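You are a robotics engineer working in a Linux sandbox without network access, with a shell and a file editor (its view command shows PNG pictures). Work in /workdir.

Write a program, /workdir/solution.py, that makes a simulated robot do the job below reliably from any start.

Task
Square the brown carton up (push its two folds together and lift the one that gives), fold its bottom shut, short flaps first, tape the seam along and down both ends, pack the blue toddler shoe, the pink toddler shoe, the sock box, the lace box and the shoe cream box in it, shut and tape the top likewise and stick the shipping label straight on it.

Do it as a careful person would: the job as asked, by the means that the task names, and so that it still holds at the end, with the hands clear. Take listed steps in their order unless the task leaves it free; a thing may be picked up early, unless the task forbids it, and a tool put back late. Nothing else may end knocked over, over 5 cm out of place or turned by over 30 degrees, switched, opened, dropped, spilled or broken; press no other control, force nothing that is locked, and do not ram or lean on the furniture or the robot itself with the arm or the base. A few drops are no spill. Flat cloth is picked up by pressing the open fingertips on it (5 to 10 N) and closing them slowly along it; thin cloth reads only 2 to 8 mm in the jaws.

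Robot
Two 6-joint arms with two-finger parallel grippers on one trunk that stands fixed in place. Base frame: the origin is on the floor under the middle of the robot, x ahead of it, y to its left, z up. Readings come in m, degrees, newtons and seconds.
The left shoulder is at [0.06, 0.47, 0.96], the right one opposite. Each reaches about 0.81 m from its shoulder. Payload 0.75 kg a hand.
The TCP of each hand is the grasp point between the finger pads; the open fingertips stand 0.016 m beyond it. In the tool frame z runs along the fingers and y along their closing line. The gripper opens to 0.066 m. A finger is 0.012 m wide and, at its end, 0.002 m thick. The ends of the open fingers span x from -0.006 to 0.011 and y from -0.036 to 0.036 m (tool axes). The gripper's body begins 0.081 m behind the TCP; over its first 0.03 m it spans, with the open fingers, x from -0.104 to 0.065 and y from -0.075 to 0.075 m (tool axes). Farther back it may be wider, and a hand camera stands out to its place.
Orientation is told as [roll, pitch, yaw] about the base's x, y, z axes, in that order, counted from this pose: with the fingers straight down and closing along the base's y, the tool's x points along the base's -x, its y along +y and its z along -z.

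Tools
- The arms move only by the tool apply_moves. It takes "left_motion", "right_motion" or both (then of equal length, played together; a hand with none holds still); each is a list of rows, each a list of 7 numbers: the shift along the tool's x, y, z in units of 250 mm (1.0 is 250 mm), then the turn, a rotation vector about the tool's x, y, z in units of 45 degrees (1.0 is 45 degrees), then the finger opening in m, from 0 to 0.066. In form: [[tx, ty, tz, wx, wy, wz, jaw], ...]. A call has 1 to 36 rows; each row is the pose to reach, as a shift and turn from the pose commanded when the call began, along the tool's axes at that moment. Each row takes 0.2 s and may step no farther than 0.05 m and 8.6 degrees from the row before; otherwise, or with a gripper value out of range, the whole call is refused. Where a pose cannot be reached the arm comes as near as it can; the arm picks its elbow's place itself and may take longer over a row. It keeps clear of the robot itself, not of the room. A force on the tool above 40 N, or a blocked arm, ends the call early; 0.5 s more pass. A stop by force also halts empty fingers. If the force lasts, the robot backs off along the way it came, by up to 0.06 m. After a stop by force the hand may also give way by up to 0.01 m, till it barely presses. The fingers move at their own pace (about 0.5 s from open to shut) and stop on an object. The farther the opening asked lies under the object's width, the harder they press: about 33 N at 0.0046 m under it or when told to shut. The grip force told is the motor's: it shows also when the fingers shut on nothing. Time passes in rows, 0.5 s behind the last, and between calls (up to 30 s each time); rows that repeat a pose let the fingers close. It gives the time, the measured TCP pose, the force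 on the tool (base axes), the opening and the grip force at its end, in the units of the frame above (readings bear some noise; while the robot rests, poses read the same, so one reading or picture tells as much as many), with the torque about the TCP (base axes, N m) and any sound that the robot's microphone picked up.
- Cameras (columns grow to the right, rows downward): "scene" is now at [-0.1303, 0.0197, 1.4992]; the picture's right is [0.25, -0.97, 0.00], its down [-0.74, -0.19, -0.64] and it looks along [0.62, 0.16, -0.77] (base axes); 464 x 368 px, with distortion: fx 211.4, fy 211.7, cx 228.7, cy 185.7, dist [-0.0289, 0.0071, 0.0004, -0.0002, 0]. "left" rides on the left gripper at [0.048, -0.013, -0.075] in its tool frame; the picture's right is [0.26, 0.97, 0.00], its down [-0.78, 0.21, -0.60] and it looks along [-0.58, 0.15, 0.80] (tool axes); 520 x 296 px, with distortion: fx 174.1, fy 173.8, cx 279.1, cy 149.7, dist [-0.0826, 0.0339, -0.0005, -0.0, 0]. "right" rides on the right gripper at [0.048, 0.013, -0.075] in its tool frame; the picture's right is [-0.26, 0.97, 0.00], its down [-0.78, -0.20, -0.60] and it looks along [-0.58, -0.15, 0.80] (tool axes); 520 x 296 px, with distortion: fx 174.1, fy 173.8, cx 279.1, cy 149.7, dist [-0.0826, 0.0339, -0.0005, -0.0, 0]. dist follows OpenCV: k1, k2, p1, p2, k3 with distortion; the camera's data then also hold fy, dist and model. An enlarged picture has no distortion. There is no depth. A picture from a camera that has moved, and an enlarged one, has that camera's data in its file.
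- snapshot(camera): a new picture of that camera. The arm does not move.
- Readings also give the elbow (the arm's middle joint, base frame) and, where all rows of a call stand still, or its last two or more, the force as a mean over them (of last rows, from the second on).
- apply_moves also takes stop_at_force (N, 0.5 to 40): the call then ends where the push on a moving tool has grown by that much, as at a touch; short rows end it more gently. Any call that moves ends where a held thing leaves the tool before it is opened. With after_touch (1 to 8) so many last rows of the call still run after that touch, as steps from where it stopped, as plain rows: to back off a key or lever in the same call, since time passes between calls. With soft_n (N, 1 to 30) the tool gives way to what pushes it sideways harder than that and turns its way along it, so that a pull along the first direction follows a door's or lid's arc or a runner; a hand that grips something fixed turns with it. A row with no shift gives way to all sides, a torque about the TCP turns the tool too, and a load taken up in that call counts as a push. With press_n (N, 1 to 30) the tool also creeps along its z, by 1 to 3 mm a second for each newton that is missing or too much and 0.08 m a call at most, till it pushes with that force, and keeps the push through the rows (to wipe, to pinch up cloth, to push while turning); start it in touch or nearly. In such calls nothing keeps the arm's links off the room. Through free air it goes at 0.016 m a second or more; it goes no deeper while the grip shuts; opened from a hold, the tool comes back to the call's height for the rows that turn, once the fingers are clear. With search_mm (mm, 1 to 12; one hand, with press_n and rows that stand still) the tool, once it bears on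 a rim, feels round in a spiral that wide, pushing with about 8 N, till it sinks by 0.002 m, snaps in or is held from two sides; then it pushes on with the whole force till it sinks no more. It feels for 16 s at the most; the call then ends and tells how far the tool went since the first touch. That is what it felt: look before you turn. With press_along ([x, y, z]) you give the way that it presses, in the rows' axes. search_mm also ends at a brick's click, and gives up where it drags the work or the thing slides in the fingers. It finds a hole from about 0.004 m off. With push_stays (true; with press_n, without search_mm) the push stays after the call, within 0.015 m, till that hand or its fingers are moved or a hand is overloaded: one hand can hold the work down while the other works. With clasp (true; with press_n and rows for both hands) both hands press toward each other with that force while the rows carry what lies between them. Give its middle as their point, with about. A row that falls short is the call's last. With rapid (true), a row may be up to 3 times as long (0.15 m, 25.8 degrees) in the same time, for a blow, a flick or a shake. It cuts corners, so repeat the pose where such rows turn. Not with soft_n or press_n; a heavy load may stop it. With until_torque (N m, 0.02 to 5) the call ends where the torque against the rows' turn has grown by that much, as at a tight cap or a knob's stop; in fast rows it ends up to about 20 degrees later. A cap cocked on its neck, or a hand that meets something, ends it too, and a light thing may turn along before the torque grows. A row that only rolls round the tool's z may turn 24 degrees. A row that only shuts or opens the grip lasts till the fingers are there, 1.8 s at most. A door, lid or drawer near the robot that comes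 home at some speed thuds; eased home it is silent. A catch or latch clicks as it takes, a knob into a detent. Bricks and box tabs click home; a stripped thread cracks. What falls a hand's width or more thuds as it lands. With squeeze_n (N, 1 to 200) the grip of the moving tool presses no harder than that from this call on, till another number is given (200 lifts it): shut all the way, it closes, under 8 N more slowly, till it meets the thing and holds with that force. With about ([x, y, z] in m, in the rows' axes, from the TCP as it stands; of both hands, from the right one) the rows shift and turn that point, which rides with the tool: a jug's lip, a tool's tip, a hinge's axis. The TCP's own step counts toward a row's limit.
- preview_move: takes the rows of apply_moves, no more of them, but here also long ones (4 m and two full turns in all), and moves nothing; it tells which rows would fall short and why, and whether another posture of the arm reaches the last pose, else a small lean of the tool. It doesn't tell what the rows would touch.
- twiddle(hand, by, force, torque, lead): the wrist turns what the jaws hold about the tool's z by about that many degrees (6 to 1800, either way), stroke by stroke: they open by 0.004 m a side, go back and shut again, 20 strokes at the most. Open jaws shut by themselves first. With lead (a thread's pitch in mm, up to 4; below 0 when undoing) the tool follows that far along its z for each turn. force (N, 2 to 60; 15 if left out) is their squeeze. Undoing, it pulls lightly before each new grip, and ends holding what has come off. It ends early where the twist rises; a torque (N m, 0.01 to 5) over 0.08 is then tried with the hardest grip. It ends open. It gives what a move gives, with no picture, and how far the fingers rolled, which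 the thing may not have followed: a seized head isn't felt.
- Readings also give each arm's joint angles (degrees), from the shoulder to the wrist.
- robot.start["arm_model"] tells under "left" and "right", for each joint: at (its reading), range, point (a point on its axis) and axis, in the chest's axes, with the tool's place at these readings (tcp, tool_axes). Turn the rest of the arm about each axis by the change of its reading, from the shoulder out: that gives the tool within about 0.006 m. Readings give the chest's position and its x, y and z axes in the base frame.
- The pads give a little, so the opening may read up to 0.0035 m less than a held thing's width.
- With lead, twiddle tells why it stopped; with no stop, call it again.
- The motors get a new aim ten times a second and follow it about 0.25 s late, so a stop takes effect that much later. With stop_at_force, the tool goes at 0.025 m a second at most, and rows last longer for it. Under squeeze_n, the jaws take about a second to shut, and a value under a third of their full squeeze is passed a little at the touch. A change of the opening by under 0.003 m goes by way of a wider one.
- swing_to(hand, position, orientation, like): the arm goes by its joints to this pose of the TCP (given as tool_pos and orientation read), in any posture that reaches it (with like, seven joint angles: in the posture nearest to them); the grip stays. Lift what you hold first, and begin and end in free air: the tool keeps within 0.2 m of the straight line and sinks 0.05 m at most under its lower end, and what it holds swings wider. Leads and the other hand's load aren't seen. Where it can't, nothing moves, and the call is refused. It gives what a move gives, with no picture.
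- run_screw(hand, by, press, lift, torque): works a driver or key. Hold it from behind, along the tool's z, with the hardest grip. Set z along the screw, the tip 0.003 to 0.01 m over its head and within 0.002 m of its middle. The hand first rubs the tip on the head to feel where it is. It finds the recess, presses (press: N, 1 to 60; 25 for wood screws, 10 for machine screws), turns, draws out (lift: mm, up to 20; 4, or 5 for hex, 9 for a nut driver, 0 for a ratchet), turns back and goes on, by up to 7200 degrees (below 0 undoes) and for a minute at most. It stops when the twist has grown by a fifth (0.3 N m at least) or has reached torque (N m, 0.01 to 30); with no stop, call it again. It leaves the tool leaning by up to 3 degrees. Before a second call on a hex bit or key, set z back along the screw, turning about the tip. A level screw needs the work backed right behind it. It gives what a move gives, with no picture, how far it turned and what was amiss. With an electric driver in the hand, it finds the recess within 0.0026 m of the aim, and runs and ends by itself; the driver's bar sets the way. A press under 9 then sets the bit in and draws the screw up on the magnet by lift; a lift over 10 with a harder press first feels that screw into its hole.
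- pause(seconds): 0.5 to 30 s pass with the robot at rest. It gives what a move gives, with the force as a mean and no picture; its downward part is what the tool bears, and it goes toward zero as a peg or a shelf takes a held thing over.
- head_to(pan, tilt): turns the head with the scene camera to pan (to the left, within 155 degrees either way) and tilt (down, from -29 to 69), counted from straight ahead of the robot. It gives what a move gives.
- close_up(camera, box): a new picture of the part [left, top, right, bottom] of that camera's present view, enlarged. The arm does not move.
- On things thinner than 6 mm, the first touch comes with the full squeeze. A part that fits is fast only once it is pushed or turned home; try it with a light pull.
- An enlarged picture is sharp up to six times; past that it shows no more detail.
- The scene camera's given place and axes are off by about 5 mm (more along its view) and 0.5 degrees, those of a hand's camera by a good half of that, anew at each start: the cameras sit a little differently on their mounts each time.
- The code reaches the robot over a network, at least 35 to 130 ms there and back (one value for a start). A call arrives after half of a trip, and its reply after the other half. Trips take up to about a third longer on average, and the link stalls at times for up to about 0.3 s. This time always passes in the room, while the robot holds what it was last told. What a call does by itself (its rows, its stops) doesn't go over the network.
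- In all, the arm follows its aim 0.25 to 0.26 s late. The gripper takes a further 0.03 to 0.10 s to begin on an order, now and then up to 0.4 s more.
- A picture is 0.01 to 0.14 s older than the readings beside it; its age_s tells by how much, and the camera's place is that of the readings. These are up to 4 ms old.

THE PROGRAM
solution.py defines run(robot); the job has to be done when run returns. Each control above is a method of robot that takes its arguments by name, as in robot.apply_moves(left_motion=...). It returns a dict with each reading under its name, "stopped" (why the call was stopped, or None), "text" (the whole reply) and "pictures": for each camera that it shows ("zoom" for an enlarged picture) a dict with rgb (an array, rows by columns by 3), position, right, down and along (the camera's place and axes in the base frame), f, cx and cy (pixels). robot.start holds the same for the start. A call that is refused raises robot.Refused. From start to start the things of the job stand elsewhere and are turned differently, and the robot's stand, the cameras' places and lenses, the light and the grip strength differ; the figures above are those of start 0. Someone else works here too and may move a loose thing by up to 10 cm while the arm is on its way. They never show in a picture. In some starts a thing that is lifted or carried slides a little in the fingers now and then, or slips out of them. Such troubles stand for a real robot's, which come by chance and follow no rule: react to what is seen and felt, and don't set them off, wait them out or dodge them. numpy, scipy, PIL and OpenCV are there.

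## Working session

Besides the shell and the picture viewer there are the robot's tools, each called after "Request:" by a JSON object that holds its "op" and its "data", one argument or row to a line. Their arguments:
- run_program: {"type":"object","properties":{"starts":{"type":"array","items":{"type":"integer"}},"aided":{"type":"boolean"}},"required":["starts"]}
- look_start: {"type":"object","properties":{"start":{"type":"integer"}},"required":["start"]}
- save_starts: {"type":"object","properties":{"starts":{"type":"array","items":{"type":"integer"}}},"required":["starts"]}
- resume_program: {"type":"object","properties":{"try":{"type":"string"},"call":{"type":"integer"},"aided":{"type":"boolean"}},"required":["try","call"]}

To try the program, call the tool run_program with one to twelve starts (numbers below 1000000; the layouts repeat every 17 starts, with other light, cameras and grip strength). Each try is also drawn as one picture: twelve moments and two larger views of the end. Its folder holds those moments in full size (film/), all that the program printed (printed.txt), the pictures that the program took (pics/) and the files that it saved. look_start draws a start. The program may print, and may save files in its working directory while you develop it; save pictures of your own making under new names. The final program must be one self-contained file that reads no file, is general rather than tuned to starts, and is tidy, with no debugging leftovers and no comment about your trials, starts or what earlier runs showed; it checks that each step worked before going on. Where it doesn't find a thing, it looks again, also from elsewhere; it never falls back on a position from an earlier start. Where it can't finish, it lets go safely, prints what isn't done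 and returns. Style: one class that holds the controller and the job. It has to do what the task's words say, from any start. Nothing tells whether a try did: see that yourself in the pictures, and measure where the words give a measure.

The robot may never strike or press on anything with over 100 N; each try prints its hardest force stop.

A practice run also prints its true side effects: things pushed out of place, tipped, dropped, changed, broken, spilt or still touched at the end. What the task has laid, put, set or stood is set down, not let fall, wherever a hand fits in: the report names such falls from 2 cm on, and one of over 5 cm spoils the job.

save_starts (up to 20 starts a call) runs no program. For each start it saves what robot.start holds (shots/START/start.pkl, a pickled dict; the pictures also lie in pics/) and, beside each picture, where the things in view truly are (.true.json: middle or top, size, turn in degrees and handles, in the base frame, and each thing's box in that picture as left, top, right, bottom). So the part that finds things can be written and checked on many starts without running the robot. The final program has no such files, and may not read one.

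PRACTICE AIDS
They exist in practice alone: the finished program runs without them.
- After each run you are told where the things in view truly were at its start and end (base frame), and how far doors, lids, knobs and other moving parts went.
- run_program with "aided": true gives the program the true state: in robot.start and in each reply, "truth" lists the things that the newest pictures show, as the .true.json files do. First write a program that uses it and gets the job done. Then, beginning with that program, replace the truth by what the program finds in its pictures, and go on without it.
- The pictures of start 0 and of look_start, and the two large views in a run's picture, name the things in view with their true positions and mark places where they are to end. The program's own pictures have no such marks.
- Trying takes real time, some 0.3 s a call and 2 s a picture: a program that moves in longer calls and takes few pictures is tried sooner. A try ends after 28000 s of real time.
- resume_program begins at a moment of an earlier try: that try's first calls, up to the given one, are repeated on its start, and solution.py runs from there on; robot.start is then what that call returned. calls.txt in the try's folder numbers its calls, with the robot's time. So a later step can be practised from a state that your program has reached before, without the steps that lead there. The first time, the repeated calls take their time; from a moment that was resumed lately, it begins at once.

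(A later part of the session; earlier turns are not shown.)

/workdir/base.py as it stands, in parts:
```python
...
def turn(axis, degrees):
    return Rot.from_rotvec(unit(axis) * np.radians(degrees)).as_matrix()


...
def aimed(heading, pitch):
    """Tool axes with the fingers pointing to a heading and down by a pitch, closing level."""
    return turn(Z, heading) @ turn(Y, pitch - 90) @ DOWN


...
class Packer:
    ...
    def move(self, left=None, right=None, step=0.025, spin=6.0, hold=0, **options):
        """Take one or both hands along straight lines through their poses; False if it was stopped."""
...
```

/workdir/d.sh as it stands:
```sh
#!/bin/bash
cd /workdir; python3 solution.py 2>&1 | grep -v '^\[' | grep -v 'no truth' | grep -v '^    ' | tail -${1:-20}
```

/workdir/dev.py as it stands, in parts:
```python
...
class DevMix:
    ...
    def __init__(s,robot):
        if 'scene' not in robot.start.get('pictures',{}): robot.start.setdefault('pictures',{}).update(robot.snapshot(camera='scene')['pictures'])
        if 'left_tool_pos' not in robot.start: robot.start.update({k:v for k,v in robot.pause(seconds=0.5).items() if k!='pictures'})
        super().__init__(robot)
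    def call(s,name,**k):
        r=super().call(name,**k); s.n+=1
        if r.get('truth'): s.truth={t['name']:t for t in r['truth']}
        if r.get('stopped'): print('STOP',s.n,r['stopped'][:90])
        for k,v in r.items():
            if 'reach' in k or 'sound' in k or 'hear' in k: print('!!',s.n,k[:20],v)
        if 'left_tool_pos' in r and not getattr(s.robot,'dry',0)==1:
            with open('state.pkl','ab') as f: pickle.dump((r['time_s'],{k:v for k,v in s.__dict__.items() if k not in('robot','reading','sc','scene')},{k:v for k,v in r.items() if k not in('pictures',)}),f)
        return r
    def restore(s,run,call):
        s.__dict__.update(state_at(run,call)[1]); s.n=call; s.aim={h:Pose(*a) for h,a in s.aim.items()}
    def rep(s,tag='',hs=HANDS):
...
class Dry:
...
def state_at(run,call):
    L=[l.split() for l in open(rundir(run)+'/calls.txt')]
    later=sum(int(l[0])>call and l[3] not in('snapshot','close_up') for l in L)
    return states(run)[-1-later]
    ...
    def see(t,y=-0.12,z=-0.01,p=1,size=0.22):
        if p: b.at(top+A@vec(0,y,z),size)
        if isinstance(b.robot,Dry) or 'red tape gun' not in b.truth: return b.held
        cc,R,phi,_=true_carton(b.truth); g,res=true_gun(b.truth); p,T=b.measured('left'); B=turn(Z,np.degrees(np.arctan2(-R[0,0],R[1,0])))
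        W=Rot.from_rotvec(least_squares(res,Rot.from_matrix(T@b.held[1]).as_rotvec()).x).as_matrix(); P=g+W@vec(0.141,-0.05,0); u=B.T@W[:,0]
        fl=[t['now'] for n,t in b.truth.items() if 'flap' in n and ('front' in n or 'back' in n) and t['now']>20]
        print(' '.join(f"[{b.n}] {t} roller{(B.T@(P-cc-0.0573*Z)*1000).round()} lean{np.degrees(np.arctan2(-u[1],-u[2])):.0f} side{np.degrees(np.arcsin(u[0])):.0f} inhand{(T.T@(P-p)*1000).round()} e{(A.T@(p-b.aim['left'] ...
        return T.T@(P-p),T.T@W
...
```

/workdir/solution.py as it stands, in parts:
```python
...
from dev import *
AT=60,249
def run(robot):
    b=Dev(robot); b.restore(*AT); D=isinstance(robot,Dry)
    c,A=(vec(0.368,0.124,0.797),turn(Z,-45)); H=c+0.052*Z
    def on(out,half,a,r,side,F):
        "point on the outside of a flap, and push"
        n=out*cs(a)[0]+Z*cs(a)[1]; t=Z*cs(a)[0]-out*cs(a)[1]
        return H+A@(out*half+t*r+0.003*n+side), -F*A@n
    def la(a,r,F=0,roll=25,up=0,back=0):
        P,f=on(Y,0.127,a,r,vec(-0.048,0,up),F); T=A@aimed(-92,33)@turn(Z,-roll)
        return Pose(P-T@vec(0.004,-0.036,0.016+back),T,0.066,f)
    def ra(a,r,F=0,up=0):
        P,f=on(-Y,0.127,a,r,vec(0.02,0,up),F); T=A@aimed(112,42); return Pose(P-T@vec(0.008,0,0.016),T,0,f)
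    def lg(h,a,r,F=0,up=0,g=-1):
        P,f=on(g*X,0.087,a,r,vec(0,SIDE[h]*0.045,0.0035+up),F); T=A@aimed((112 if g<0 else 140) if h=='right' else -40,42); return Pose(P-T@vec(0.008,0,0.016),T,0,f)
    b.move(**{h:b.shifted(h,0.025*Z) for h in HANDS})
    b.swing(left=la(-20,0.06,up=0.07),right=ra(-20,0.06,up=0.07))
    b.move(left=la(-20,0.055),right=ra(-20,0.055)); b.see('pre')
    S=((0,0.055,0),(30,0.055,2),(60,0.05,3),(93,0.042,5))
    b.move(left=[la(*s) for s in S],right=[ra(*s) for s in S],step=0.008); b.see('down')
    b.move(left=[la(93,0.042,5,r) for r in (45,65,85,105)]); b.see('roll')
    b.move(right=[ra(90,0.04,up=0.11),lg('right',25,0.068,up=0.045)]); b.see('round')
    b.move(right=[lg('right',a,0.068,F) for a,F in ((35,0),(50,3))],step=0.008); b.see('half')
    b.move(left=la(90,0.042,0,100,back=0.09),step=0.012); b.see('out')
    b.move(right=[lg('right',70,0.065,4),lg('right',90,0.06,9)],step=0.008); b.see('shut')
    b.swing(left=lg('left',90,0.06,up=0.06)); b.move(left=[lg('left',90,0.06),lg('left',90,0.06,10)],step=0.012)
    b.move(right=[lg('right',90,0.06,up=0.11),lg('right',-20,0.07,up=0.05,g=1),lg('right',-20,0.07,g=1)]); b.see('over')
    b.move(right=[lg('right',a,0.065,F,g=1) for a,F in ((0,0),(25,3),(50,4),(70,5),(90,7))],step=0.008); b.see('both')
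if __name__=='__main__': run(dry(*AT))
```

Request:
{"op": "resume_program", "data": {
  "try": "060_start14",
  "call": 249,
  "aided": true
}}

```text
start 14: the program ran to its end; ended at 475 s after 24 calls; force stops 2, the hardest at 40 N; side effects: pk carton is still touched; pk carton right top is still touched; pk lace does not stay where it was left; pk carton does not stay where it was left; pk shoe blue does not stay where it was left; picture: runs/062_start14/film.png
truly, at the start (base frame, m): blue toddler shoe middle [0.444, -0.457, 0.781], turned 1.0 degrees; brown carton inside top [0.405, 0.13, 0.828], turned -90.0 degrees; pink toddler shoe middle [0.594, -0.331, 0.781], turned -108.0 degrees; sock box middle [0.459, -0.301, 0.756], turned 68.0 degrees; lace box middle [0.327, -0.352, 0.752], turned -81.0 degrees; shoe cream box middle [0.485, -0.392, 0.757], turned -89.0 degrees; shipping label middle [0.685, 0.235, 0.815], turned -90.0 degrees; brown carton back bottom flap middle [0.356, -0.04, 0.752], turned to 0.0 degrees (shut 90.0, open 0.0); brown carton front bottom flap middle [0.356, 0.13, 0.742], turned to 0.0 degrees (shut 90.0, open 0.0); brown carton right wall middle [0.455, -0.08, 0.745], turned to 2.0 degrees (shut 90.0, open 0.0); brown carton right bottom flap middle [0.36, -0.08, 0.745], turned to -0.0 degrees (shut 90.0, open 0.0); brown carton left bottom flap middle [0.36, 0.17, 0.749], turned to 0.0 degrees (shut 90.0, open 0.0); brown carton back wall middle [0.455, -0.04, 0.752], turned to 178.0 degrees (shut 90.0, open 0.0); brown carton left wall middle [0.455, 0.17, 0.749], turned to 2.0 degrees (shut 90.0, open 0.0); brown carton back top flap middle [0.554, -0.04, 0.752], turned to 0.0 degrees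 (shut 90.0, open 0.0); brown carton front top flap middle [0.554, 0.13, 0.742], turned to 0.0 degrees (shut 90.0, open 0.0)
truly, at the end (base frame, m): brown carton middle [0.369, 0.241, 0.908], turned -32.0 degrees; blue toddler shoe middle [0.372, 0.179, 0.837], turned 137.0 degrees; brown carton inside top [0.358, 0.224, 0.81], turned -32.0 degrees; pink toddler shoe middle [0.358, 0.142, 0.793], turned 143.0 degrees; sock box middle [0.274, 0.236, 0.805], turned -122.0 degrees; lace box middle [0.286, 0.267, 0.825], turned -122.0 degrees; shoe cream box middle [0.261, 0.221, 0.773], turned 58.0 degrees; shipping label middle [0.685, 0.235, 0.815], turned -90.0 degrees; brown carton right top flap middle [0.386, 0.103, 0.885], turned to 72.0 degrees (shut 90.0, open 0.0); brown carton back top flap middle [0.272, 0.078, 0.843], turned to -0.5 degrees (shut 90.0, open 0.0); brown carton front bottom flap middle [0.376, 0.252, 0.839], turned to 89.9 degrees (shut 90.0, open 0.0); brown carton right bottom flap middle [0.431, 0.178, 0.808], turned to 89.7 degrees (shut 90.0, open 0.0); brown carton right wall middle [0.447, 0.123, 0.843], turned to 87.7 degrees (shut 90.0, open 0.0); brown carton back wall middle [0.312, 0.141, 0.778], turned to 92.3 degrees (shut 90.0, open 0.0); brown carton front top flap middle [0.329, 0.178, 0.973], turned to 0.6 degrees (shut 90.0, open 0.0); brown carton back bottom flap middle [0.35, 0.2, 0.773], turned to 89.8 degrees (shut 90.0, open 0.0)
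truly, parts that move: brown carton back bottom flap turns from 90 (shut) to 0 (open) degrees: 0 at the start, 0 to 90 on the way, 89.8 at the end; brown carton front bottom flap turns from 90 (shut) to 0 (open) degrees: 0 at the start, 0 to 90 on the way, 89.9 at the end; brown carton right wall turns from 90 (shut) to 0 (open) degrees: 2 at the start, 2 to 87.8 on the way, 87.7 at the end; brown carton right bottom flap turns from 90 (shut) to 0 (open) degrees: -0 at the start, -0 to 89.7 on the way, 89.7 at the end; brown carton left bottom flap turns from 90 (shut) to 0 (open) degrees: 0 at the start, 0 to 89.7 on the way, 89.7 at the end; brown carton back wall turns from 90 (shut) to 0 (open) degrees: 178 at the start, 92.2 to 178 on the way, 92.3 at the end; brown carton left wall turns from 90 (shut) to 0 (open) degrees: 2 at the start, 2 to 87.8 on the way, 87.8 at the end; brown carton back top flap turns from 90 (shut) to 0 (open) degrees: 0 at the start, -0.5 to 1.3 on the way, -0.5 at the end
[254] l[0.483 0.251 0.904] e[6 0 5] F[ 2 -1 2] w0.0659 r[ 0.295 -0.003 0.93 ] e[20 -2 14] F[ 0 -5 13] w0.008
[254] pre c[0.322 0.189 0.852] yaw25 ax[-0.7  -0.37  0.61] bbf=90 btf=1 fbf=90 lbf=90 rbf=90 rtf=-23 rw=88
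[256] l[0.459 0.243 0.878] e[27 37 30] F[ 6 21 31] w0.0661 r[0.35 0.049 0.938] e[31 5 72] F[ -2 -14 36] w0.0063
[256] down c[0.335 0.229 0.842] yaw37 ax[-0.56 -0.42  0.71] bbf=90 btf=1 fbf=90 lbf=90 rbf=90 rtf=-22 rw=88
STOP 257 stopped in row 9 (right hand): the force on the tool passed its limit at 40 N (the reading
[258] l[0.462 0.258 0.863] e[0 0 0] F[-4 1 1] w0.0659 r[0.349 0.051 0.94 ] e[0 0 0] F[-1 1 3] w0.0059
[258] roll c[0.336 0.229 0.841] yaw36 ax[-0.56 -0.41  0.72] bbf=90 btf=1 fbf=90 lbf=90 rbf=90 rtf=-21 rw=88
[260] l[0.466 0.266 0.863] e[3 8 0] F[-1 5 1] w0.0657 r[0.331 0.111 0.991] e[ 40 -19 14] F[ 2 -10 2] w0.0086
[260] round c[0.333 0.232 0.851] yaw41 ax[-0.53 -0.23  0.82] bbf=90 btf=1 fbf=90 lbf=90 rbf=90 rtf=4 rw=88
[262] l[0.463 0.259 0.864] e[1 1 1] F[-2 0 0] w0.0659 r[0.344 0.107 0.948] e[37 -6 33] F[ 2 -2 13] w0.0095
[262] half c[0.334 0.237 0.836] yaw44 ax[-0.41 -0.4   0.82] bbf=90 btf=1 fbf=90 rbf=90 rtf=15 rw=88
[264] l[0.476 0.292 0.887] e[ 4 -2 8] F[-8 1 0] w0.0659 r[0.344 0.106 0.948] e[37 -6 32] F[ 2 -1 14] w0.0095
[264] out c[0.334 0.237 0.836] yaw44 ax[-0.41 -0.4   0.82] btf=1 bw=92 fbf=90 rbf=90 rtf=15 rw=88
[266] l[0.476 0.292 0.887] e[ 4 -2 8] F[-6 1 1] w0.0659 r[0.34 0.114 0.946] e[26 9 74] F[-2 -8 32] w0.0115
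[266] shut c[0.334 0.237 0.836] yaw44 ax[-0.41 -0.4   0.82] btf=1 bw=92 fbf=90 rbf=90 rtf=22 rw=88
STOP 269 stopped in row 5 (left hand): the force on the tool passed its limit at 40 N (the readings
[270] l[0.439 0.216 0.914] e[0 0 0] F[2 3 1] w0.0 r[0.346 0.096 0.952] e[0 0 0] F[ 0 -2 0] w0.008
[270] over c[0.333 0.235 0.837] yaw43 ax[-0.42 -0.39  0.82] bbf=90 btf=1 bw=92 fbf=90 rbf=90 rtf=9 rw=88
STOP 271 stopped in row 26 (right hand): the held thing left the tool; the commanded pose is now th
[272] l[0.438 0.214 0.916] e[0 0 0] F[0 1 0] w0.0 r[0.34 0.081 0.875] e[0 0 0] F[1 0 1] w0.0
[272] both c[0.34  0.191 0.843] yaw57 ax[-0.4  -0.63  0.66] bbf=90 bw=92 fbf=90 rbf=90 rtf=72 rw=88
```

```bash
cd /workdir && python3 mont.py - 5 312 'g:pics/*zoom.png'
```

```text
/workdir/runs/062_start14 9 (500, 1560, 3)
```

View /workdir/pics/a.png

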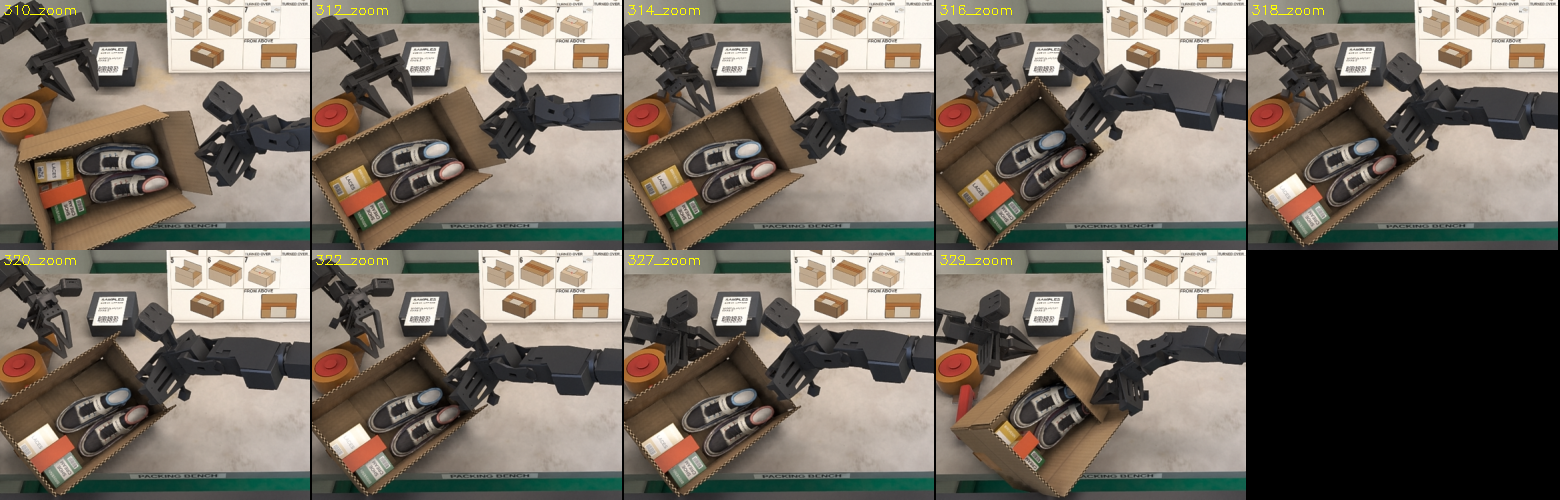

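```bash
cd /workdir && sed -n '241,254p' runs/060_start14/calls.txt | tr '\n' ';' && python3 - <<'E'
from dev import *
for c in (249,250,251):
    r=state_at(60,c)[2]; print(c,r['right_tool_pos'],r['right_gripper_width'])
s=open('dev.py').read()
s=s.replace("        if 'scene' not in robot.start.get('pictures',{}): robot","        s.extra=('scene' not in robot.start.get('pictures',{}))+('left_tool_pos' not in robot.start)\n        if 'scene' not in robot.start.get('pictures',{}): robot")
s=s.replace("s.n=call;","s.n=call+s.extra;").replace("('robot','reading','sc','scene')","('robot','reading','sc','scene','extra')")
open('dev.py','w').write(s)
E
```

```text
241 421.7 s close_up;242 425.1 s apply_moves;243 426.2 s apply_moves;244 426.3 s snapshot;245 429.6 s apply_moves;246 430.8 s apply_moves;247 432.0 s apply_moves;248 434.9 s apply_moves;249 436.3 s apply_moves;250 437.3 s apply_moves;251 441.5 s apply_moves;252 442.7 s apply_moves;253 447.5 s apply_moves;254 447.6 s snapshot;249 [0.2739, 0.0279, 0.918] 0.0399
250 [0.2779, 0.0268, 0.9587] 0.0399
251 [0.264, 0.0021, 0.9688] 0.0
```

```bash
cd /workdir && sed -i 's/AT=60,249/AT=60,250/' solution.py && ./d.sh
```

```text
(no output)
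```

Request:
{"op": "resume_program", "data": {
  "try": "060_start14",
  "call": 250,
  "aided": true
}}

```text
start 14: the program ran to its end; ended at 478 s after 24 calls; force stops 1, the hardest at 40 N; side effects: pk carton right is still touched; pk carton back is still touched; pk carton front top is still touched; pk carton back top is still touched; picture: runs/063_start14/film.png
truly, at the start (base frame, m): blue toddler shoe middle [0.444, -0.457, 0.781], turned 1.0 degrees; brown carton inside top [0.405, 0.13, 0.828], turned -90.0 degrees; pink toddler shoe middle [0.594, -0.331, 0.781], turned -108.0 degrees; sock box middle [0.459, -0.301, 0.756], turned 68.0 degrees; lace box middle [0.327, -0.352, 0.752], turned -81.0 degrees; shoe cream box middle [0.485, -0.392, 0.757], turned -89.0 degrees; shipping label middle [0.685, 0.235, 0.815], turned -90.0 degrees; brown carton back bottom flap middle [0.356, -0.04, 0.752], turned to 0.0 degrees (shut 90.0, open 0.0); brown carton front bottom flap middle [0.356, 0.13, 0.742], turned to 0.0 degrees (shut 90.0, open 0.0); brown carton right wall middle [0.455, -0.08, 0.745], turned to 2.0 degrees (shut 90.0, open 0.0); brown carton right bottom flap middle [0.36, -0.08, 0.745], turned to -0.0 degrees (shut 90.0, open 0.0); brown carton left bottom flap middle [0.36, 0.17, 0.749], turned to 0.0 degrees (shut 90.0, open 0.0); brown carton back wall middle [0.455, -0.04, 0.752], turned to 178.0 degrees (shut 90.0, open 0.0); brown carton left wall middle [0.455, 0.17, 0.749], turned to 2.0 degrees (shut 90.0, open 0.0); brown carton back top flap middle [0.554, -0.04, 0.752], turned to 0.0 degrees (shut 90.0, open 0.0); brown carton front top flap middle [0.554, 0.13, 0.742], turned to 0.0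 degrees (shut 90.0, open 0.0)
truly, at the end (base frame, m): brown carton middle [0.389, 0.047, 0.797], turned -137.0 degrees; blue toddler shoe middle [0.331, 0.041, 0.788], turned 34.0 degrees; brown carton inside top [0.33, 0.11, 0.748], turned -137.0 degrees; pink toddler shoe middle [0.265, 0.107, 0.788], turned 44.0 degrees; sock box middle [0.385, 0.147, 0.771], turned -138.0 degrees; lace box middle [0.427, 0.124, 0.759], turned 133.0 degrees; shoe cream box middle [0.356, 0.185, 0.764], turned -44.0 degrees; shipping label middle [0.685, 0.235, 0.815], turned -90.0 degrees; brown carton front top flap middle [0.388, 0.047, 0.896], turned to 1.3 degrees (shut 90.0, open 0.0); brown carton left top flap middle [0.398, 0.173, 0.879], turned to 46.0 degrees (shut 90.0, open 0.0); brown carton left wall middle [0.42, 0.195, 0.797], turned to 88.0 degrees (shut 90.0, open 0.0); brown carton back top flap middle [0.269, 0.167, 0.896], turned to 5.2 degrees (shut 90.0, open 0.0); brown carton right top flap middle [0.265, 0.052, 0.853], turned to 85.4 degrees (shut 90.0, open 0.0); brown carton front bottom flap middle [0.36, 0.078, 0.742], turned to 90.0 degrees (shut 90.0, open 0.0); brown carton left bottom flap middle [0.39, 0.164, 0.745], turned to 89.7 degrees (shut 90.0, open 0.0); brown carton back wall middle [0.266, 0.17, 0.797], turned to 92.0 degrees (shut 90.0, open 0.0)
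truly, parts that move: brown carton back bottom flap turns from 90 (shut) to 0 (open) degrees: 0 at the start, 0 to 90 on the way, 90 at the end; brown carton front bottom flap turns from 90 (shut) to 0 (open) degrees: 0 at the start, 0 to 90 on the way, 90 at the end; brown carton right wall turns from 90 (shut) to 0 (open) degrees: 2 at the start, 2 to 87.8 on the way, 87.8 at the end; brown carton right bottom flap turns from 90 (shut) to 0 (open) degrees: -0 at the start, -0 to 89.7 on the way, 89.7 at the end; brown carton left bottom flap turns from 90 (shut) to 0 (open) degrees: 0 at the start, 0 to 89.8 on the way, 89.7 at the end; brown carton back wall turns from 90 (shut) to 0 (open) degrees: 178 at the start, 92 to 178 on the way, 92 at the end; brown carton left wall turns from 90 (shut) to 0 (open) degrees: 2 at the start, 2 to 88 on the way, 88 at the end; brown carton back top flap turns from 90 (shut) to 0 (open) degrees: 0 at the start, -0.1 to 5.2 on the way, 5.2 at the end
[256] l[0.483 0.251 0.904] e[ 6 -1 6] F[1 0 2] w0.0659 r[ 0.274 -0.004 0.915] e[-1 -3 -1] F[0 0 2] w0.0
[256] pre c[0.369 0.124 0.797] yaw-45 ax[ 0. -0.  1.] lbf=90 ltf=-1 lw=88 rbf=90 rtf=-1 rw=88
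[258] l[0.453 0.216 0.882] e[22 10 33] F[ 4 8 29] w0.0643 r[0.322 0.046 0.879] e[ 3 2 13] F[-5 -9 16] w0.0
[258] down c[0.371 0.128 0.797] yaw-45 ax[ 0. -0.  1.] ftf=1 lbf=90 ltf=34 lw=88 rbf=90 rtf=74 rw=88
[260] l[0.435 0.251 0.846] e[20 7 17] F[12 1 12] w0.0659 r[0.322 0.047 0.88 ] e[ 2 4 14] F[-3 -4 14] w0.0
[260] roll c[0.369 0.129 0.797] yaw-44 ax[ 0. -0.  1.] ftf=1 lbf=90 ltf=58 lw=88 rbf=90 rtf=74 rw=88
[262] l[0.432 0.251 0.844] e[18 7 16] F[ 8 -1 9] w0.0659 r[0.288 0.13 0.977] e[-2 0 0] F[-2 -6 0] w0.0
[262] round c[0.368 0.129 0.797] yaw-44 ax[-0. -0.  1.] bbf=90 bw=92 lbf=90 ltf=62 lw=88 rtf=41
[264] l[0.43 0.25 0.844] e[16 6 15] F[6 1 8] w0.0659 r[0.312 0.111 0.914] e[ 4 -1 -1] F[0 5 3] w0.0
[264] half c[0.367 0.128 0.797] yaw-43 ax[-0. -0.  1.] bw=92 lbf=90 ltf=64 lw=88 rtf=43 rw=88
[266] l[0.475 0.293 0.886] e[3 0 7] F[-6 1 1] w0.0659 r[0.311 0.111 0.913] e[ 4 -1 -2] F[0 4 4] w0.0
[266] out c[0.366 0.128 0.797] yaw-43 ax[0. 0. 1.] bw=92 ltf=35 lw=88 rbf=90 rtf=44 rw=88
[268] l[0.476 0.294 0.887] e[4 0 7] F[-7 1 1] w0.0659 r[0.317 0.1 0.859] e[ 3 -5 -13] F[1 4 3] w0.0
[268] shut c[0.354 0.1   0.797] yaw-39 ax[-0.  0.  1.] bbf=90 bw=92 ltf=35 rbf=90 rtf=85 rw=88
STOP 270 stopped in row 10 (left hand): the force on the tool passed its limit at 40 N (the reading
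[272] l[0.395 0.173 0.91 ] e[0 0 0] F[ 0 -1 2] w0.0 r[0.421 0.007 0.948] e[ 4 2 14] F[0 0 2] w0.0
[272] over c[0.353 0.1   0.797] yaw-39 ax[-0. -0.  1.] bbf=90 btf=2 bw=92 lbf=90 ltf=48 lw=88 rtf=86
[274] l[0.395 0.173 0.911] e[0 1 1] F[-2 1 5] w0.0 r[0.396 0.048 0.885] e[ 44 -22 12] F[ 5 -11 11] w0.0
[274] both c[0.328 0.108 0.797] yaw-47 ax[-0. -0.  1.] btf=5 bw=92 fbf=90 ftf=1 lbf=90 ltf=46 lw=88 rtf=85
```

```bash
cd /workdir && python3 mont.py - 3 464 'g:pics/31[0-5]*zoom.png'
```

```text
/workdir/runs/063_start14 3 (371, 1392, 3)
```

View /workdir/pics/a.png

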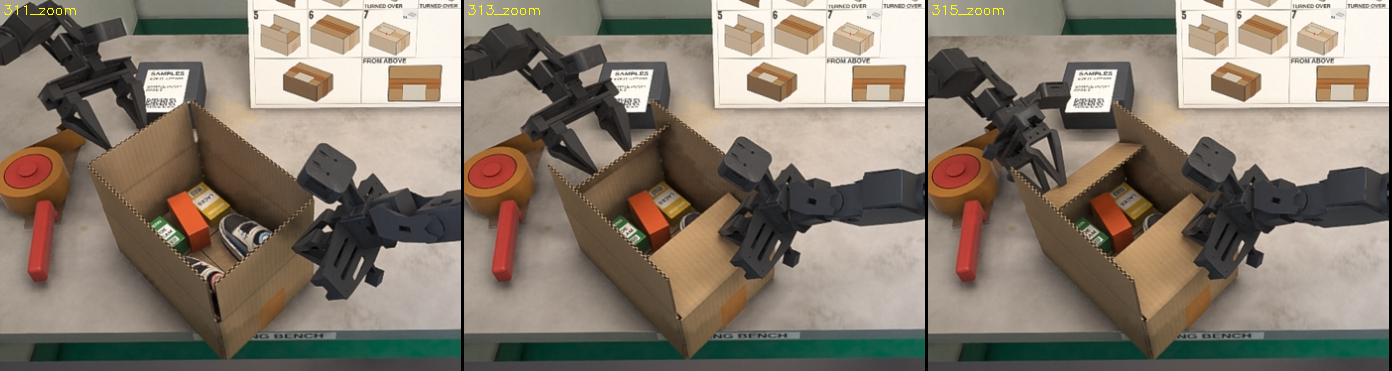

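```bash
cd /workdir && python3 - <<'E'
s=open('/workdir/solution.py').read()
s=s.replace("vec(0.004,-0.036,0.016+back)","vec(0.004,0.036,0.016+back)")
s=s.replace("vec(0.02,0,up),F); T=A@aimed(112,42); return Pose(P-T@vec(0.008,0,0.016)","vec(0.0,0,up),F); T=RR; return Pose(P-T@vec(0.002,0,0.016)")
s=s.replace("    def on(","    RR=A@aimed(90,50)@turn(Z,-90); print('tool x',A.T@RR[:,0])\n    def on(")
s=s.replace("T=A@aimed((112 if g<0 else 140) if h=='right' else -40,42);","T=RR if h=='right' and g<0 else A@aimed(140 if h=='right' else -40,42);").replace("SIDE[h]*0.045","SIDE[h]*0.055")
open('/workdir/solution.py','w').write(s)
E
Q=1 ./d.sh
```

```text
tool x [ 1. -0. -0.]
  q l [ 30  26  65   3  86 -16]
  q r [ 67  33  55  -3  83 112]
  q l [   9   31   75   40  108 -101]
  q r [ 75  12  98 -31  37 -40]
  q l [   9   36   81   37   99 -109]
  q r [ 75  20 104 -42  27 -26]
  q l [  16   36   94   40   87 -114]
  q r [ 70  34  92 -42  24 -29]
  q l [ 20  40  82  42  89 -26]
  q r [ 76  37  63 -26  48 -46]
  q r [ 72  36  75 -31  36 -41]
  q l [ 12  42  66  40 104 -27]
  q r [ 72  41  79 -35  30 -35]
  q l [  25    9  118   59   44 -105]
  q l [  24   18  122   69   39 -120]
  q r [ 40  32  82  52  46 -84]
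  q r [ 52  39  85  59  33 -87]
```

Request:
{"op": "resume_program", "data": {
  "try": "060_start14",
  "call": 250,
  "aided": true
}}

```text
start 14: the program ran to its end; ended at 479 s after 24 calls; force stops 1, the hardest at 44 N; side effects: pk carton back top is still touched; picture: runs/064_start14/film.png
truly, at the start (base frame, m): blue toddler shoe middle [0.444, -0.457, 0.781], turned 1.0 degrees; brown carton inside top [0.405, 0.13, 0.828], turned -90.0 degrees; pink toddler shoe middle [0.594, -0.331, 0.781], turned -108.0 degrees; sock box middle [0.459, -0.301, 0.756], turned 68.0 degrees; lace box middle [0.327, -0.352, 0.752], turned -81.0 degrees; shoe cream box middle [0.485, -0.392, 0.757], turned -89.0 degrees; shipping label middle [0.685, 0.235, 0.815], turned -90.0 degrees; brown carton back bottom flap middle [0.356, -0.04, 0.752], turned to 0.0 degrees (shut 90.0, open 0.0); brown carton front bottom flap middle [0.356, 0.13, 0.742], turned to 0.0 degrees (shut 90.0, open 0.0); brown carton right wall middle [0.455, -0.08, 0.745], turned to 2.0 degrees (shut 90.0, open 0.0); brown carton right bottom flap middle [0.36, -0.08, 0.745], turned to -0.0 degrees (shut 90.0, open 0.0); brown carton left bottom flap middle [0.36, 0.17, 0.749], turned to 0.0 degrees (shut 90.0, open 0.0); brown carton back wall middle [0.455, -0.04, 0.752], turned to 178.0 degrees (shut 90.0, open 0.0); brown carton left wall middle [0.455, 0.17, 0.749], turned to 2.0 degrees (shut 90.0, open 0.0); brown carton back top flap middle [0.554, -0.04, 0.752], turned to 0.0 degrees (shut 90.0, open 0.0); brown carton front top flap middle [0.554, 0.13, 0.742], turned to 0.0 degrees (shut 90.0, open 0.0)
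truly, at the end (base frame, m): brown carton middle [0.516, 0.086, 0.798], turned -122.0 degrees; blue toddler shoe middle [0.462, 0.067, 0.788], turned 49.0 degrees; brown carton inside top [0.443, 0.133, 0.748], turned -122.0 degrees; pink toddler shoe middle [0.38, 0.114, 0.788], turned 58.0 degrees; sock box middle [0.487, 0.186, 0.771], turned -128.0 degrees; lace box middle [0.535, 0.175, 0.759], turned 151.0 degrees; shoe cream box middle [0.447, 0.213, 0.764], turned -27.0 degrees; shipping label middle [0.685, 0.235, 0.815], turned -90.0 degrees; brown carton right top flap middle [0.395, 0.06, 0.851], turned to 87.9 degrees (shut 90.0, open 0.0); brown carton back top flap middle [0.373, 0.169, 0.895], turned to 10.6 degrees (shut 90.0, open 0.0); brown carton right wall middle [0.373, 0.023, 0.797], turned to 87.7 degrees (shut 90.0, open 0.0); brown carton left top flap middle [0.489, 0.203, 0.867], turned to 66.0 degrees (shut 90.0, open 0.0); brown carton right bottom flap middle [0.395, 0.06, 0.745], turned to 89.7 degrees (shut 90.0, open 0.0); brown carton back wall middle [0.366, 0.173, 0.797], turned to 92.3 degrees (shut 90.0, open 0.0); brown carton front top flap middle [0.516, 0.087, 0.896], turned to 0.5 degrees (shut 90.0, open 0.0); brown carton back bottom flap middle [0.403, 0.15, 0.742], turned to 90.0 degrees (shut 90.0, open 0.0)
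truly, parts that move: brown carton back bottom flap turns from 90 (shut) to 0 (open) degrees: 0 at the start, 0 to 90 on the way, 90 at the end; brown carton front bottom flap turns from 90 (shut) to 0 (open) degrees: 0 at the start, 0 to 0 on the way, 0 at the end; brown carton right wall turns from 90 (shut) to 0 (open) degrees: 2 at the start, 2 to 87.8 on the way, 87.7 at the end; brown carton right bottom flap turns from 90 (shut) to 0 (open) degrees: -0 at the start, -0 to 89.7 on the way, 89.7 at the end; brown carton left bottom flap turns from 90 (shut) to 0 (open) degrees: 0 at the start, 0 to 89.7 on the way, 89.7 at the end; brown carton back wall turns from 90 (shut) to 0 (open) degrees: 178 at the start, 92.2 to 178 on the way, 92.3 at the end; brown carton left wall turns from 90 (shut) to 0 (open) degrees: 2 at the start, 2 to 87.8 on the way, 87.7 at the end; brown carton back top flap turns from 90 (shut) to 0 (open) degrees: 0 at the start, -0.1 to 35.4 on the way, 10.6 at the end
tool x [ 1. -0. -0.]
[256] l[0.425 0.287 0.93 ] e[ 5 -1 6] F[1 0 2] w0.0659 r[0.252 0.011 0.911] e[-2 -2 -1] F[0 1 2] w0.0
[256] pre c[0.369 0.124 0.797] yaw-45 ax[ 0. -0.  1.] lbf=90 ltf=-1 lw=88 rbf=90 rtf=-1 rw=88
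[258] l[0.379 0.237 0.881] e[ 3 -6 7] F[ 2 -2 8] w0.0657 r[0.301 0.06 0.863] e[2 1 1] F[0 3 6] w0.0
[258] down c[0.369 0.124 0.797] yaw-45 ax[0. 0. 1.] bw=92 ltf=86 lw=88 rbf=90 rtf=91 rw=88
[260] l[0.396 0.2 0.889] e[-3 -5 2] F[-7 5 2] w0.0657 r[0.306 0.052 0.856] e[ 7 -6 -6] F[ 1 -2 3] w0.0
[260] roll c[0.382 0.095 0.797] yaw-46 ax[0. 0. 1.] btf=35 bw=92 ltf=93 lw=88 rbf=90 rtf=99 rw=88
[262] l[0.399 0.199 0.892] e[-1 -6 5] F[-4 0 4] w0.0659 r[0.272 0.128 0.972] e[-1 1 -1] F[-2 -6 0] w0.0
[262] round c[0.382 0.095 0.799] yaw-46 ax[ 0.01 -0.01  1.  ] bbf=90 btf=35 bw=92 lbf=90 ltf=92 lw=88 rtf=88
[264] l[0.399 0.199 0.891] e[ 0 -6 4] F[-3 1 2] w0.0659 r[0.291 0.109 0.907] e[ 0 -1 -4] F[0 8 1] w0.0
[264] half c[0.383 0.094 0.798] yaw-45 ax[ 0.01 -0.01  1.  ] btf=35 bw=92 lbf=90 ltf=92 lw=88 rtf=88 rw=88
[266] l[0.455 0.258 0.945] e[3 0 6] F[-7 0 0] w0.0659 r[0.298 0.104 0.906] e[ 7 -5 -4] F[ 1 4 -1] w0.0
[266] out c[0.436 0.131 0.797] yaw-36 ax[0. 0. 1.] btf=16 bw=92 ltf=74 lw=88 rbf=90 rtf=88 rw=88
[268] l[0.455 0.258 0.945] e[3 0 6] F[-6 2 0] w0.0659 r[0.294 0.098 0.851] e[ -3 -5 -17] F[-1 -1 3] w0.0
[268] shut c[0.442 0.128 0.797] yaw-33 ax[0. 0. 1.] bbf=90 btf=16 bw=92 ltf=74 lw=88 rbf=90 rtf=88 rw=88
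STOP 270 stopped in row 7 (left hand): the force on the tool passed its limit at 44 N (the readings
[272] l[0.412 0.178 0.942] e[0 0 0] F[0 0 0] w0.0 r[ 0.416 -0.003 0.945] e[ 5 -1 11] F[-1 1 2] w0.0
[272] over c[0.441 0.13  0.797] yaw-32 ax[ 0. -0.  1.] bbf=90 btf=11 bw=92 ltf=66 lw=88 rtf=88 rw=88
[274] l[0.412 0.178 0.943] e[0 0 0] F[0 0 0] w0.0 r[0.347 0.063 0.873] e[2 0 1] F[0 0 2] w0.0
[274] both c[0.441 0.13  0.797] yaw-32 ax[0. 0. 1.] bbf=90 btf=11 bw=92 ltf=66 rbf=90 rtf=88 rw=88
```

```bash
cd /workdir && python3 mont.py - 5 312 'g:pics/*zoom.png'
```

```text
/workdir/runs/064_start14 9 (500, 1560, 3)
```

View /workdir/pics/a.png

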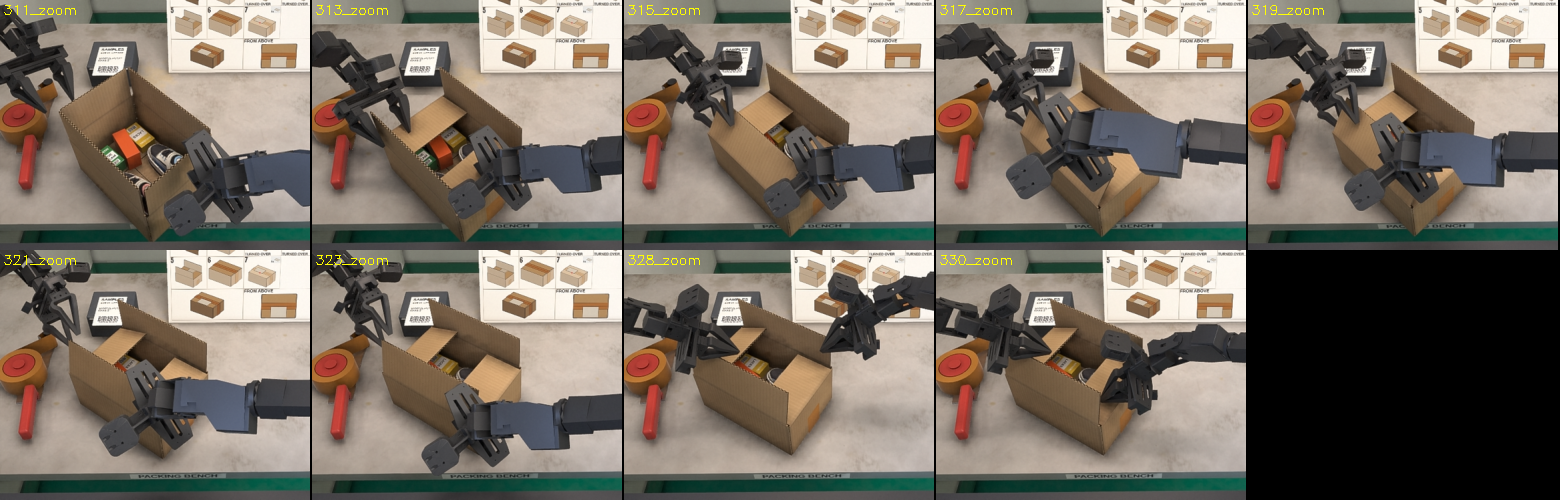

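```bash
cd /workdir && python3 - <<'E'
s=open('/workdir/solution.py').read()
s=s.replace("vec(-0.048,0,up)","vec(-0.058,0,up)").replace("roll=25,","roll=35,").replace("(93,0.042,5)","(102,0.042,6)").replace("; print('tool x',A.T@RR[:,0])","").replace("SIDE[h]*0.055","0.03*(h=='left')")
a=s.index("    b.move(left=[la(93"); b=s.index("if __name__")
s=s[:a]+'''    for r in (55,70,85,100): b.move(left=la(102,0.042,6,r)); b.see(r,r==100)
    b.move(right=[ra(90,0.03,up=0.11),lg('right',-25,0.07,up=0.05,g=1),lg('right',-25,0.07,g=1)]); b.see('over')
    b.move(right=[lg('right',a,0.065,F,g=1) for a,F in ((0,0),(25,3))],step=0.008); b.see('25',0)
    b.move(right=[lg('right',a,0.06,F,g=1) for a,F in ((50,4),(70,5),(90,12))],step=0.008); b.see('front')
    b.move(left=[la(80,0.042,0,60),la(80,0.042,0,60,back=0.08)],step=0.012); b.see('out')
    b.move(left=[lg('left',-25,0.07,up=0.05)._replace(jaw=0.066),lg('left',-20,0.07)])
    b.move(left=[lg('left',a,0.06,F) for a,F in ((0,0),(25,3),(50,4),(70,5),(90,8))],step=0.008); b.see('both')
'''+s[b:]
open('/workdir/solution.py','w').write(s)
E
./d.sh
```

```text
(no output)
```

Request:
{"op": "resume_program", "data": {
  "try": "060_start14",
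  "call": 250,
  "aided": true
}}

```text
start 14: the program ran to its end; ended at 477 s after 23 calls; force stops 0; side effects: pk carton is still touched; pk carton back top is still touched; picture: runs/065_start14/film.png
truly, at the start (base frame, m): blue toddler shoe middle [0.444, -0.457, 0.781], turned 1.0 degrees; brown carton inside top [0.405, 0.13, 0.828], turned -90.0 degrees; pink toddler shoe middle [0.594, -0.331, 0.781], turned -108.0 degrees; sock box middle [0.459, -0.301, 0.756], turned 68.0 degrees; lace box middle [0.327, -0.352, 0.752], turned -81.0 degrees; shoe cream box middle [0.485, -0.392, 0.757], turned -89.0 degrees; shipping label middle [0.685, 0.235, 0.815], turned -90.0 degrees; brown carton back bottom flap middle [0.356, -0.04, 0.752], turned to 0.0 degrees (shut 90.0, open 0.0); brown carton front bottom flap middle [0.356, 0.13, 0.742], turned to 0.0 degrees (shut 90.0, open 0.0); brown carton right wall middle [0.455, -0.08, 0.745], turned to 2.0 degrees (shut 90.0, open 0.0); brown carton right bottom flap middle [0.36, -0.08, 0.745], turned to -0.0 degrees (shut 90.0, open 0.0); brown carton left bottom flap middle [0.36, 0.17, 0.749], turned to 0.0 degrees (shut 90.0, open 0.0); brown carton back wall middle [0.455, -0.04, 0.752], turned to 178.0 degrees (shut 90.0, open 0.0); brown carton left wall middle [0.455, 0.17, 0.749], turned to 2.0 degrees (shut 90.0, open 0.0); brown carton back top flap middle [0.554, -0.04, 0.752], turned to 0.0 degrees (shut 90.0, open 0.0); brown carton front top flap middle [0.554, 0.13, 0.742], turned to 0.0 degrees (shut 90.0, open 0.0)
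truly, at the end (base frame, m): brown carton middle [0.393, 0.095, 0.797], turned -146.0 degrees; blue toddler shoe middle [0.336, 0.099, 0.788], turned 26.0 degrees; brown carton inside top [0.344, 0.167, 0.748], turned -146.0 degrees; pink toddler shoe middle [0.279, 0.173, 0.788], turned 35.0 degrees; sock box middle [0.406, 0.194, 0.771], turned -150.0 degrees; lace box middle [0.444, 0.165, 0.759], turned 124.0 degrees; shoe cream box middle [0.383, 0.236, 0.764], turned -53.0 degrees; shipping label middle [0.685, 0.235, 0.815], turned -90.0 degrees; brown carton front top flap middle [0.393, 0.095, 0.896], turned to 0.2 degrees (shut 90.0, open 0.0); brown carton left top flap middle [0.412, 0.211, 0.85], turned to 88.3 degrees (shut 90.0, open 0.0); brown carton back top flap middle [0.313, 0.201, 0.864], turned to 74.7 degrees (shut 90.0, open 0.0); brown carton front bottom flap middle [0.369, 0.131, 0.742], turned to 90.0 degrees (shut 90.0, open 0.0); brown carton right top flap middle [0.271, 0.119, 0.85], turned to 89.4 degrees (shut 90.0, open 0.0); brown carton back wall middle [0.29, 0.235, 0.797], turned to 92.3 degrees (shut 90.0, open 0.0); brown carton left bottom flap middle [0.412, 0.211, 0.745], turned to 89.7 degrees (shut 90.0, open 0.0); brown carton back bottom flap middle [0.314, 0.199, 0.742], turned to 90.0 degrees (shut 90.0, open 0.0)
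truly, parts that move: brown carton back bottom flap turns from 90 (shut) to 0 (open) degrees: 0 at the start, 0 to 90 on the way, 90 at the end; brown carton front bottom flap turns from 90 (shut) to 0 (open) degrees: 0 at the start, 0 to 90 on the way, 90 at the end; brown carton right wall turns from 90 (shut) to 0 (open) degrees: 2 at the start, 2 to 87.8 on the way, 87.8 at the end; brown carton right bottom flap turns from 90 (shut) to 0 (open) degrees: -0 at the start, -0 to 89.7 on the way, 89.7 at the end; brown carton left bottom flap turns from 90 (shut) to 0 (open) degrees: 0 at the start, 0 to 89.7 on the way, 89.7 at the end; brown carton back wall turns from 90 (shut) to 0 (open) degrees: 178 at the start, 92.2 to 178 on the way, 92.3 at the end; brown carton left wall turns from 90 (shut) to 0 (open) degrees: 2 at the start, 2 to 87.8 on the way, 87.7 at the end; brown carton back top flap turns from 90 (shut) to 0 (open) degrees: 0 at the start, -0.1 to 74.7 on the way, 74.7 at the end
[256] l[0.418 0.289 0.934] e[ 4 -1 6] F[1 0 2] w0.0659 r[0.253 0.011 0.91 ] e[-1 -2 -1] F[0 1 2] w0.0
[256] pre c[0.368 0.123 0.797] yaw-45 ax[0. 0. 1.] bw=92 ltf=-1 lw=88 rbf=90 rtf=-1 rw=88
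[258] l[0.372 0.241 0.878] e[ 3 -5 6] F[ 1 -3 8] w0.0657 r[0.299 0.057 0.852] e[ 0 -1 -3] F[0 2 5] w0.0
[258] down c[0.369 0.125 0.797] yaw-45 ax[0. 0. 1.] bw=92 ltf=96 lw=88 rbf=90 rtf=105 rw=88
[259] l[0.377 0.233 0.883] e[ 4 -3 4] F[-6 3 4] w0.0659 r[0.3 0.057 0.852] e[ 1 -1 -3] F[1 2 6] w0.0
[259] 55 c[0.369 0.125 0.797] yaw-45 ax[0. 0. 1.] btf=10 bw=92 ltf=99 lw=88 rbf=90 rtf=105 rw=88
[260] l[0.381 0.227 0.886] e[ 4 -1 5] F[-8 3 4] w0.0657 r[0.3 0.057 0.852] e[ 1 -1 -3] F[0 1 7] w0.0
[260] 70 c[0.369 0.125 0.797] yaw-45 ax[0. 0. 1.] btf=22 bw=92 ltf=99 lw=88 rbf=90 rtf=105 rw=88
[261] l[0.386 0.222 0.885] e[3 2 3] F[-9 6 7] w0.0655 r[0.3 0.057 0.852] e[ 1 -1 -3] F[1 1 8] w0.0
[261] 85 c[0.369 0.125 0.797] yaw-45 ax[0. 0. 1.] btf=34 bw=92 ltf=100 lw=88 rbf=90 rtf=105 rw=88
[263] l[0.391 0.216 0.886] e[1 2 5] F[-7 5 5] w0.0653 r[0.3 0.057 0.852] e[ 1 -1 -3] F[1 1 6] w0.0
[263] 100 c[0.369 0.125 0.797] yaw-45 ax[0. 0. 1.] btf=46 bw=92 ltf=97 lw=88 rbf=90 rtf=105 rw=88
[265] l[0.393 0.215 0.886] e[3 1 5] F[-7 5 6] w0.0653 r[0.454 0.032 0.929] e[ 1 -2 -3] F[1 1 1] w0.0
[265] over c[0.37  0.124 0.797] yaw-45 ax[-0. -0.  1.] bbf=90 btf=46 bw=92 lbf=90 ltf=97 lw=88 rtf=89
[266] l[0.394 0.215 0.886] e[3 1 5] F[-7 4 6] w0.0653 r[0.424 0.065 0.924] e[11 -8 -6] F[ 4 -3 2] w0.0
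[266] 25 c[0.37  0.124 0.797] yaw-45 ax[-0. -0.  1.] bbf=90 btf=46 bw=92 ftf=10 lbf=90 ltf=97 lw=88 rtf=89
[268] l[0.394 0.218 0.886] e[4 4 5] F[-6 4 6] w0.0657 r[0.423 0.07 0.863] e[ 35 -28 -9] F[ 0 -13 13] w0.0
[268] front c[0.359 0.136 0.797] yaw-53 ax[-0. -0.  1.] btf=50 bw=92 fbf=90 ftf=1 lbf=90 ltf=97 lw=88 rtf=89
[270] l[0.426 0.278 0.944] e[ 3 -1 5] F[-6 1 0] w0.0659 r[0.412 0.079 0.863] e[ 24 -19 -10] F[ 4 -4 12] w0.0
[270] out c[0.348 0.147 0.797] yaw-53 ax[0. 0. 1.] btf=26 fbf=90 ftf=1 lbf=90 ltf=84 lw=88 rbf=90 rtf=88
[273] l[0.374 0.165 0.88 ] e[ 5 -6 8] F[ 0 -1 6] w0.0 r[0.389 0.086 0.844] e[ 2 -13 -28] F[ 2 -1 1] w0.0
[273] both c[0.341 0.165 0.797] yaw-56 ax[-0.  0.  1.] btf=75 bw=92 fbf=90 lbf=90 ltf=88 lw=88 rtf=89
```

```bash
cd /workdir && python3 mont.py - 3 520 'g:pics/3[12][0-9]*zoom.png' && grep -h "^\[" runs/025_start14/printed.txt | tail -6 | cut -c1-200
```

```text
/workdir/runs/065_start14 7 (1248, 1560, 3)
[38] l[0.296 0.159 1.01 ] e[-1 1 -1] F[-6 7 2] w0.0 r[0.413 0.025 1.007] e[11 -7 -3] F[10 2 2] w0.0
[38] 20 c[0.357 0.093 0.881] yaw-38 ax[-0.  0. -1.] bbf=12 bw=89 fbf=13 lbf=90 lw=91 rbf=88 rw=91
[39] l[0.316 0.144 0.997] e[-2 -1 -1] F[-8 6 3] w0.0 r[0.403 0.033 0.998] e[ 21 -13 1] F[ 8 -1 2] w0.0
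[39] 45 c[0.356 0.093 0.881] yaw-39 ax[-0.  0. -1.] bbf=25 bw=89 fbf=41 ftf=1 lbf=90 lw=91 rbf=88 rw=91
[41] l[0.331 0.131 0.961] e[-2 -3 7] F[-4 3 15] w0.0 r[0.38 0.052 0.957] e[12 -5 2] F[ 4 -2 11] w0.0
[41] 90 c[0.357 0.092 0.881] yaw-40 ax[ 0. -0. -1.] bbf=90 btf=1 bw=89 fbf=90 lbf=90 lw=91 rbf=90 rw=91
```

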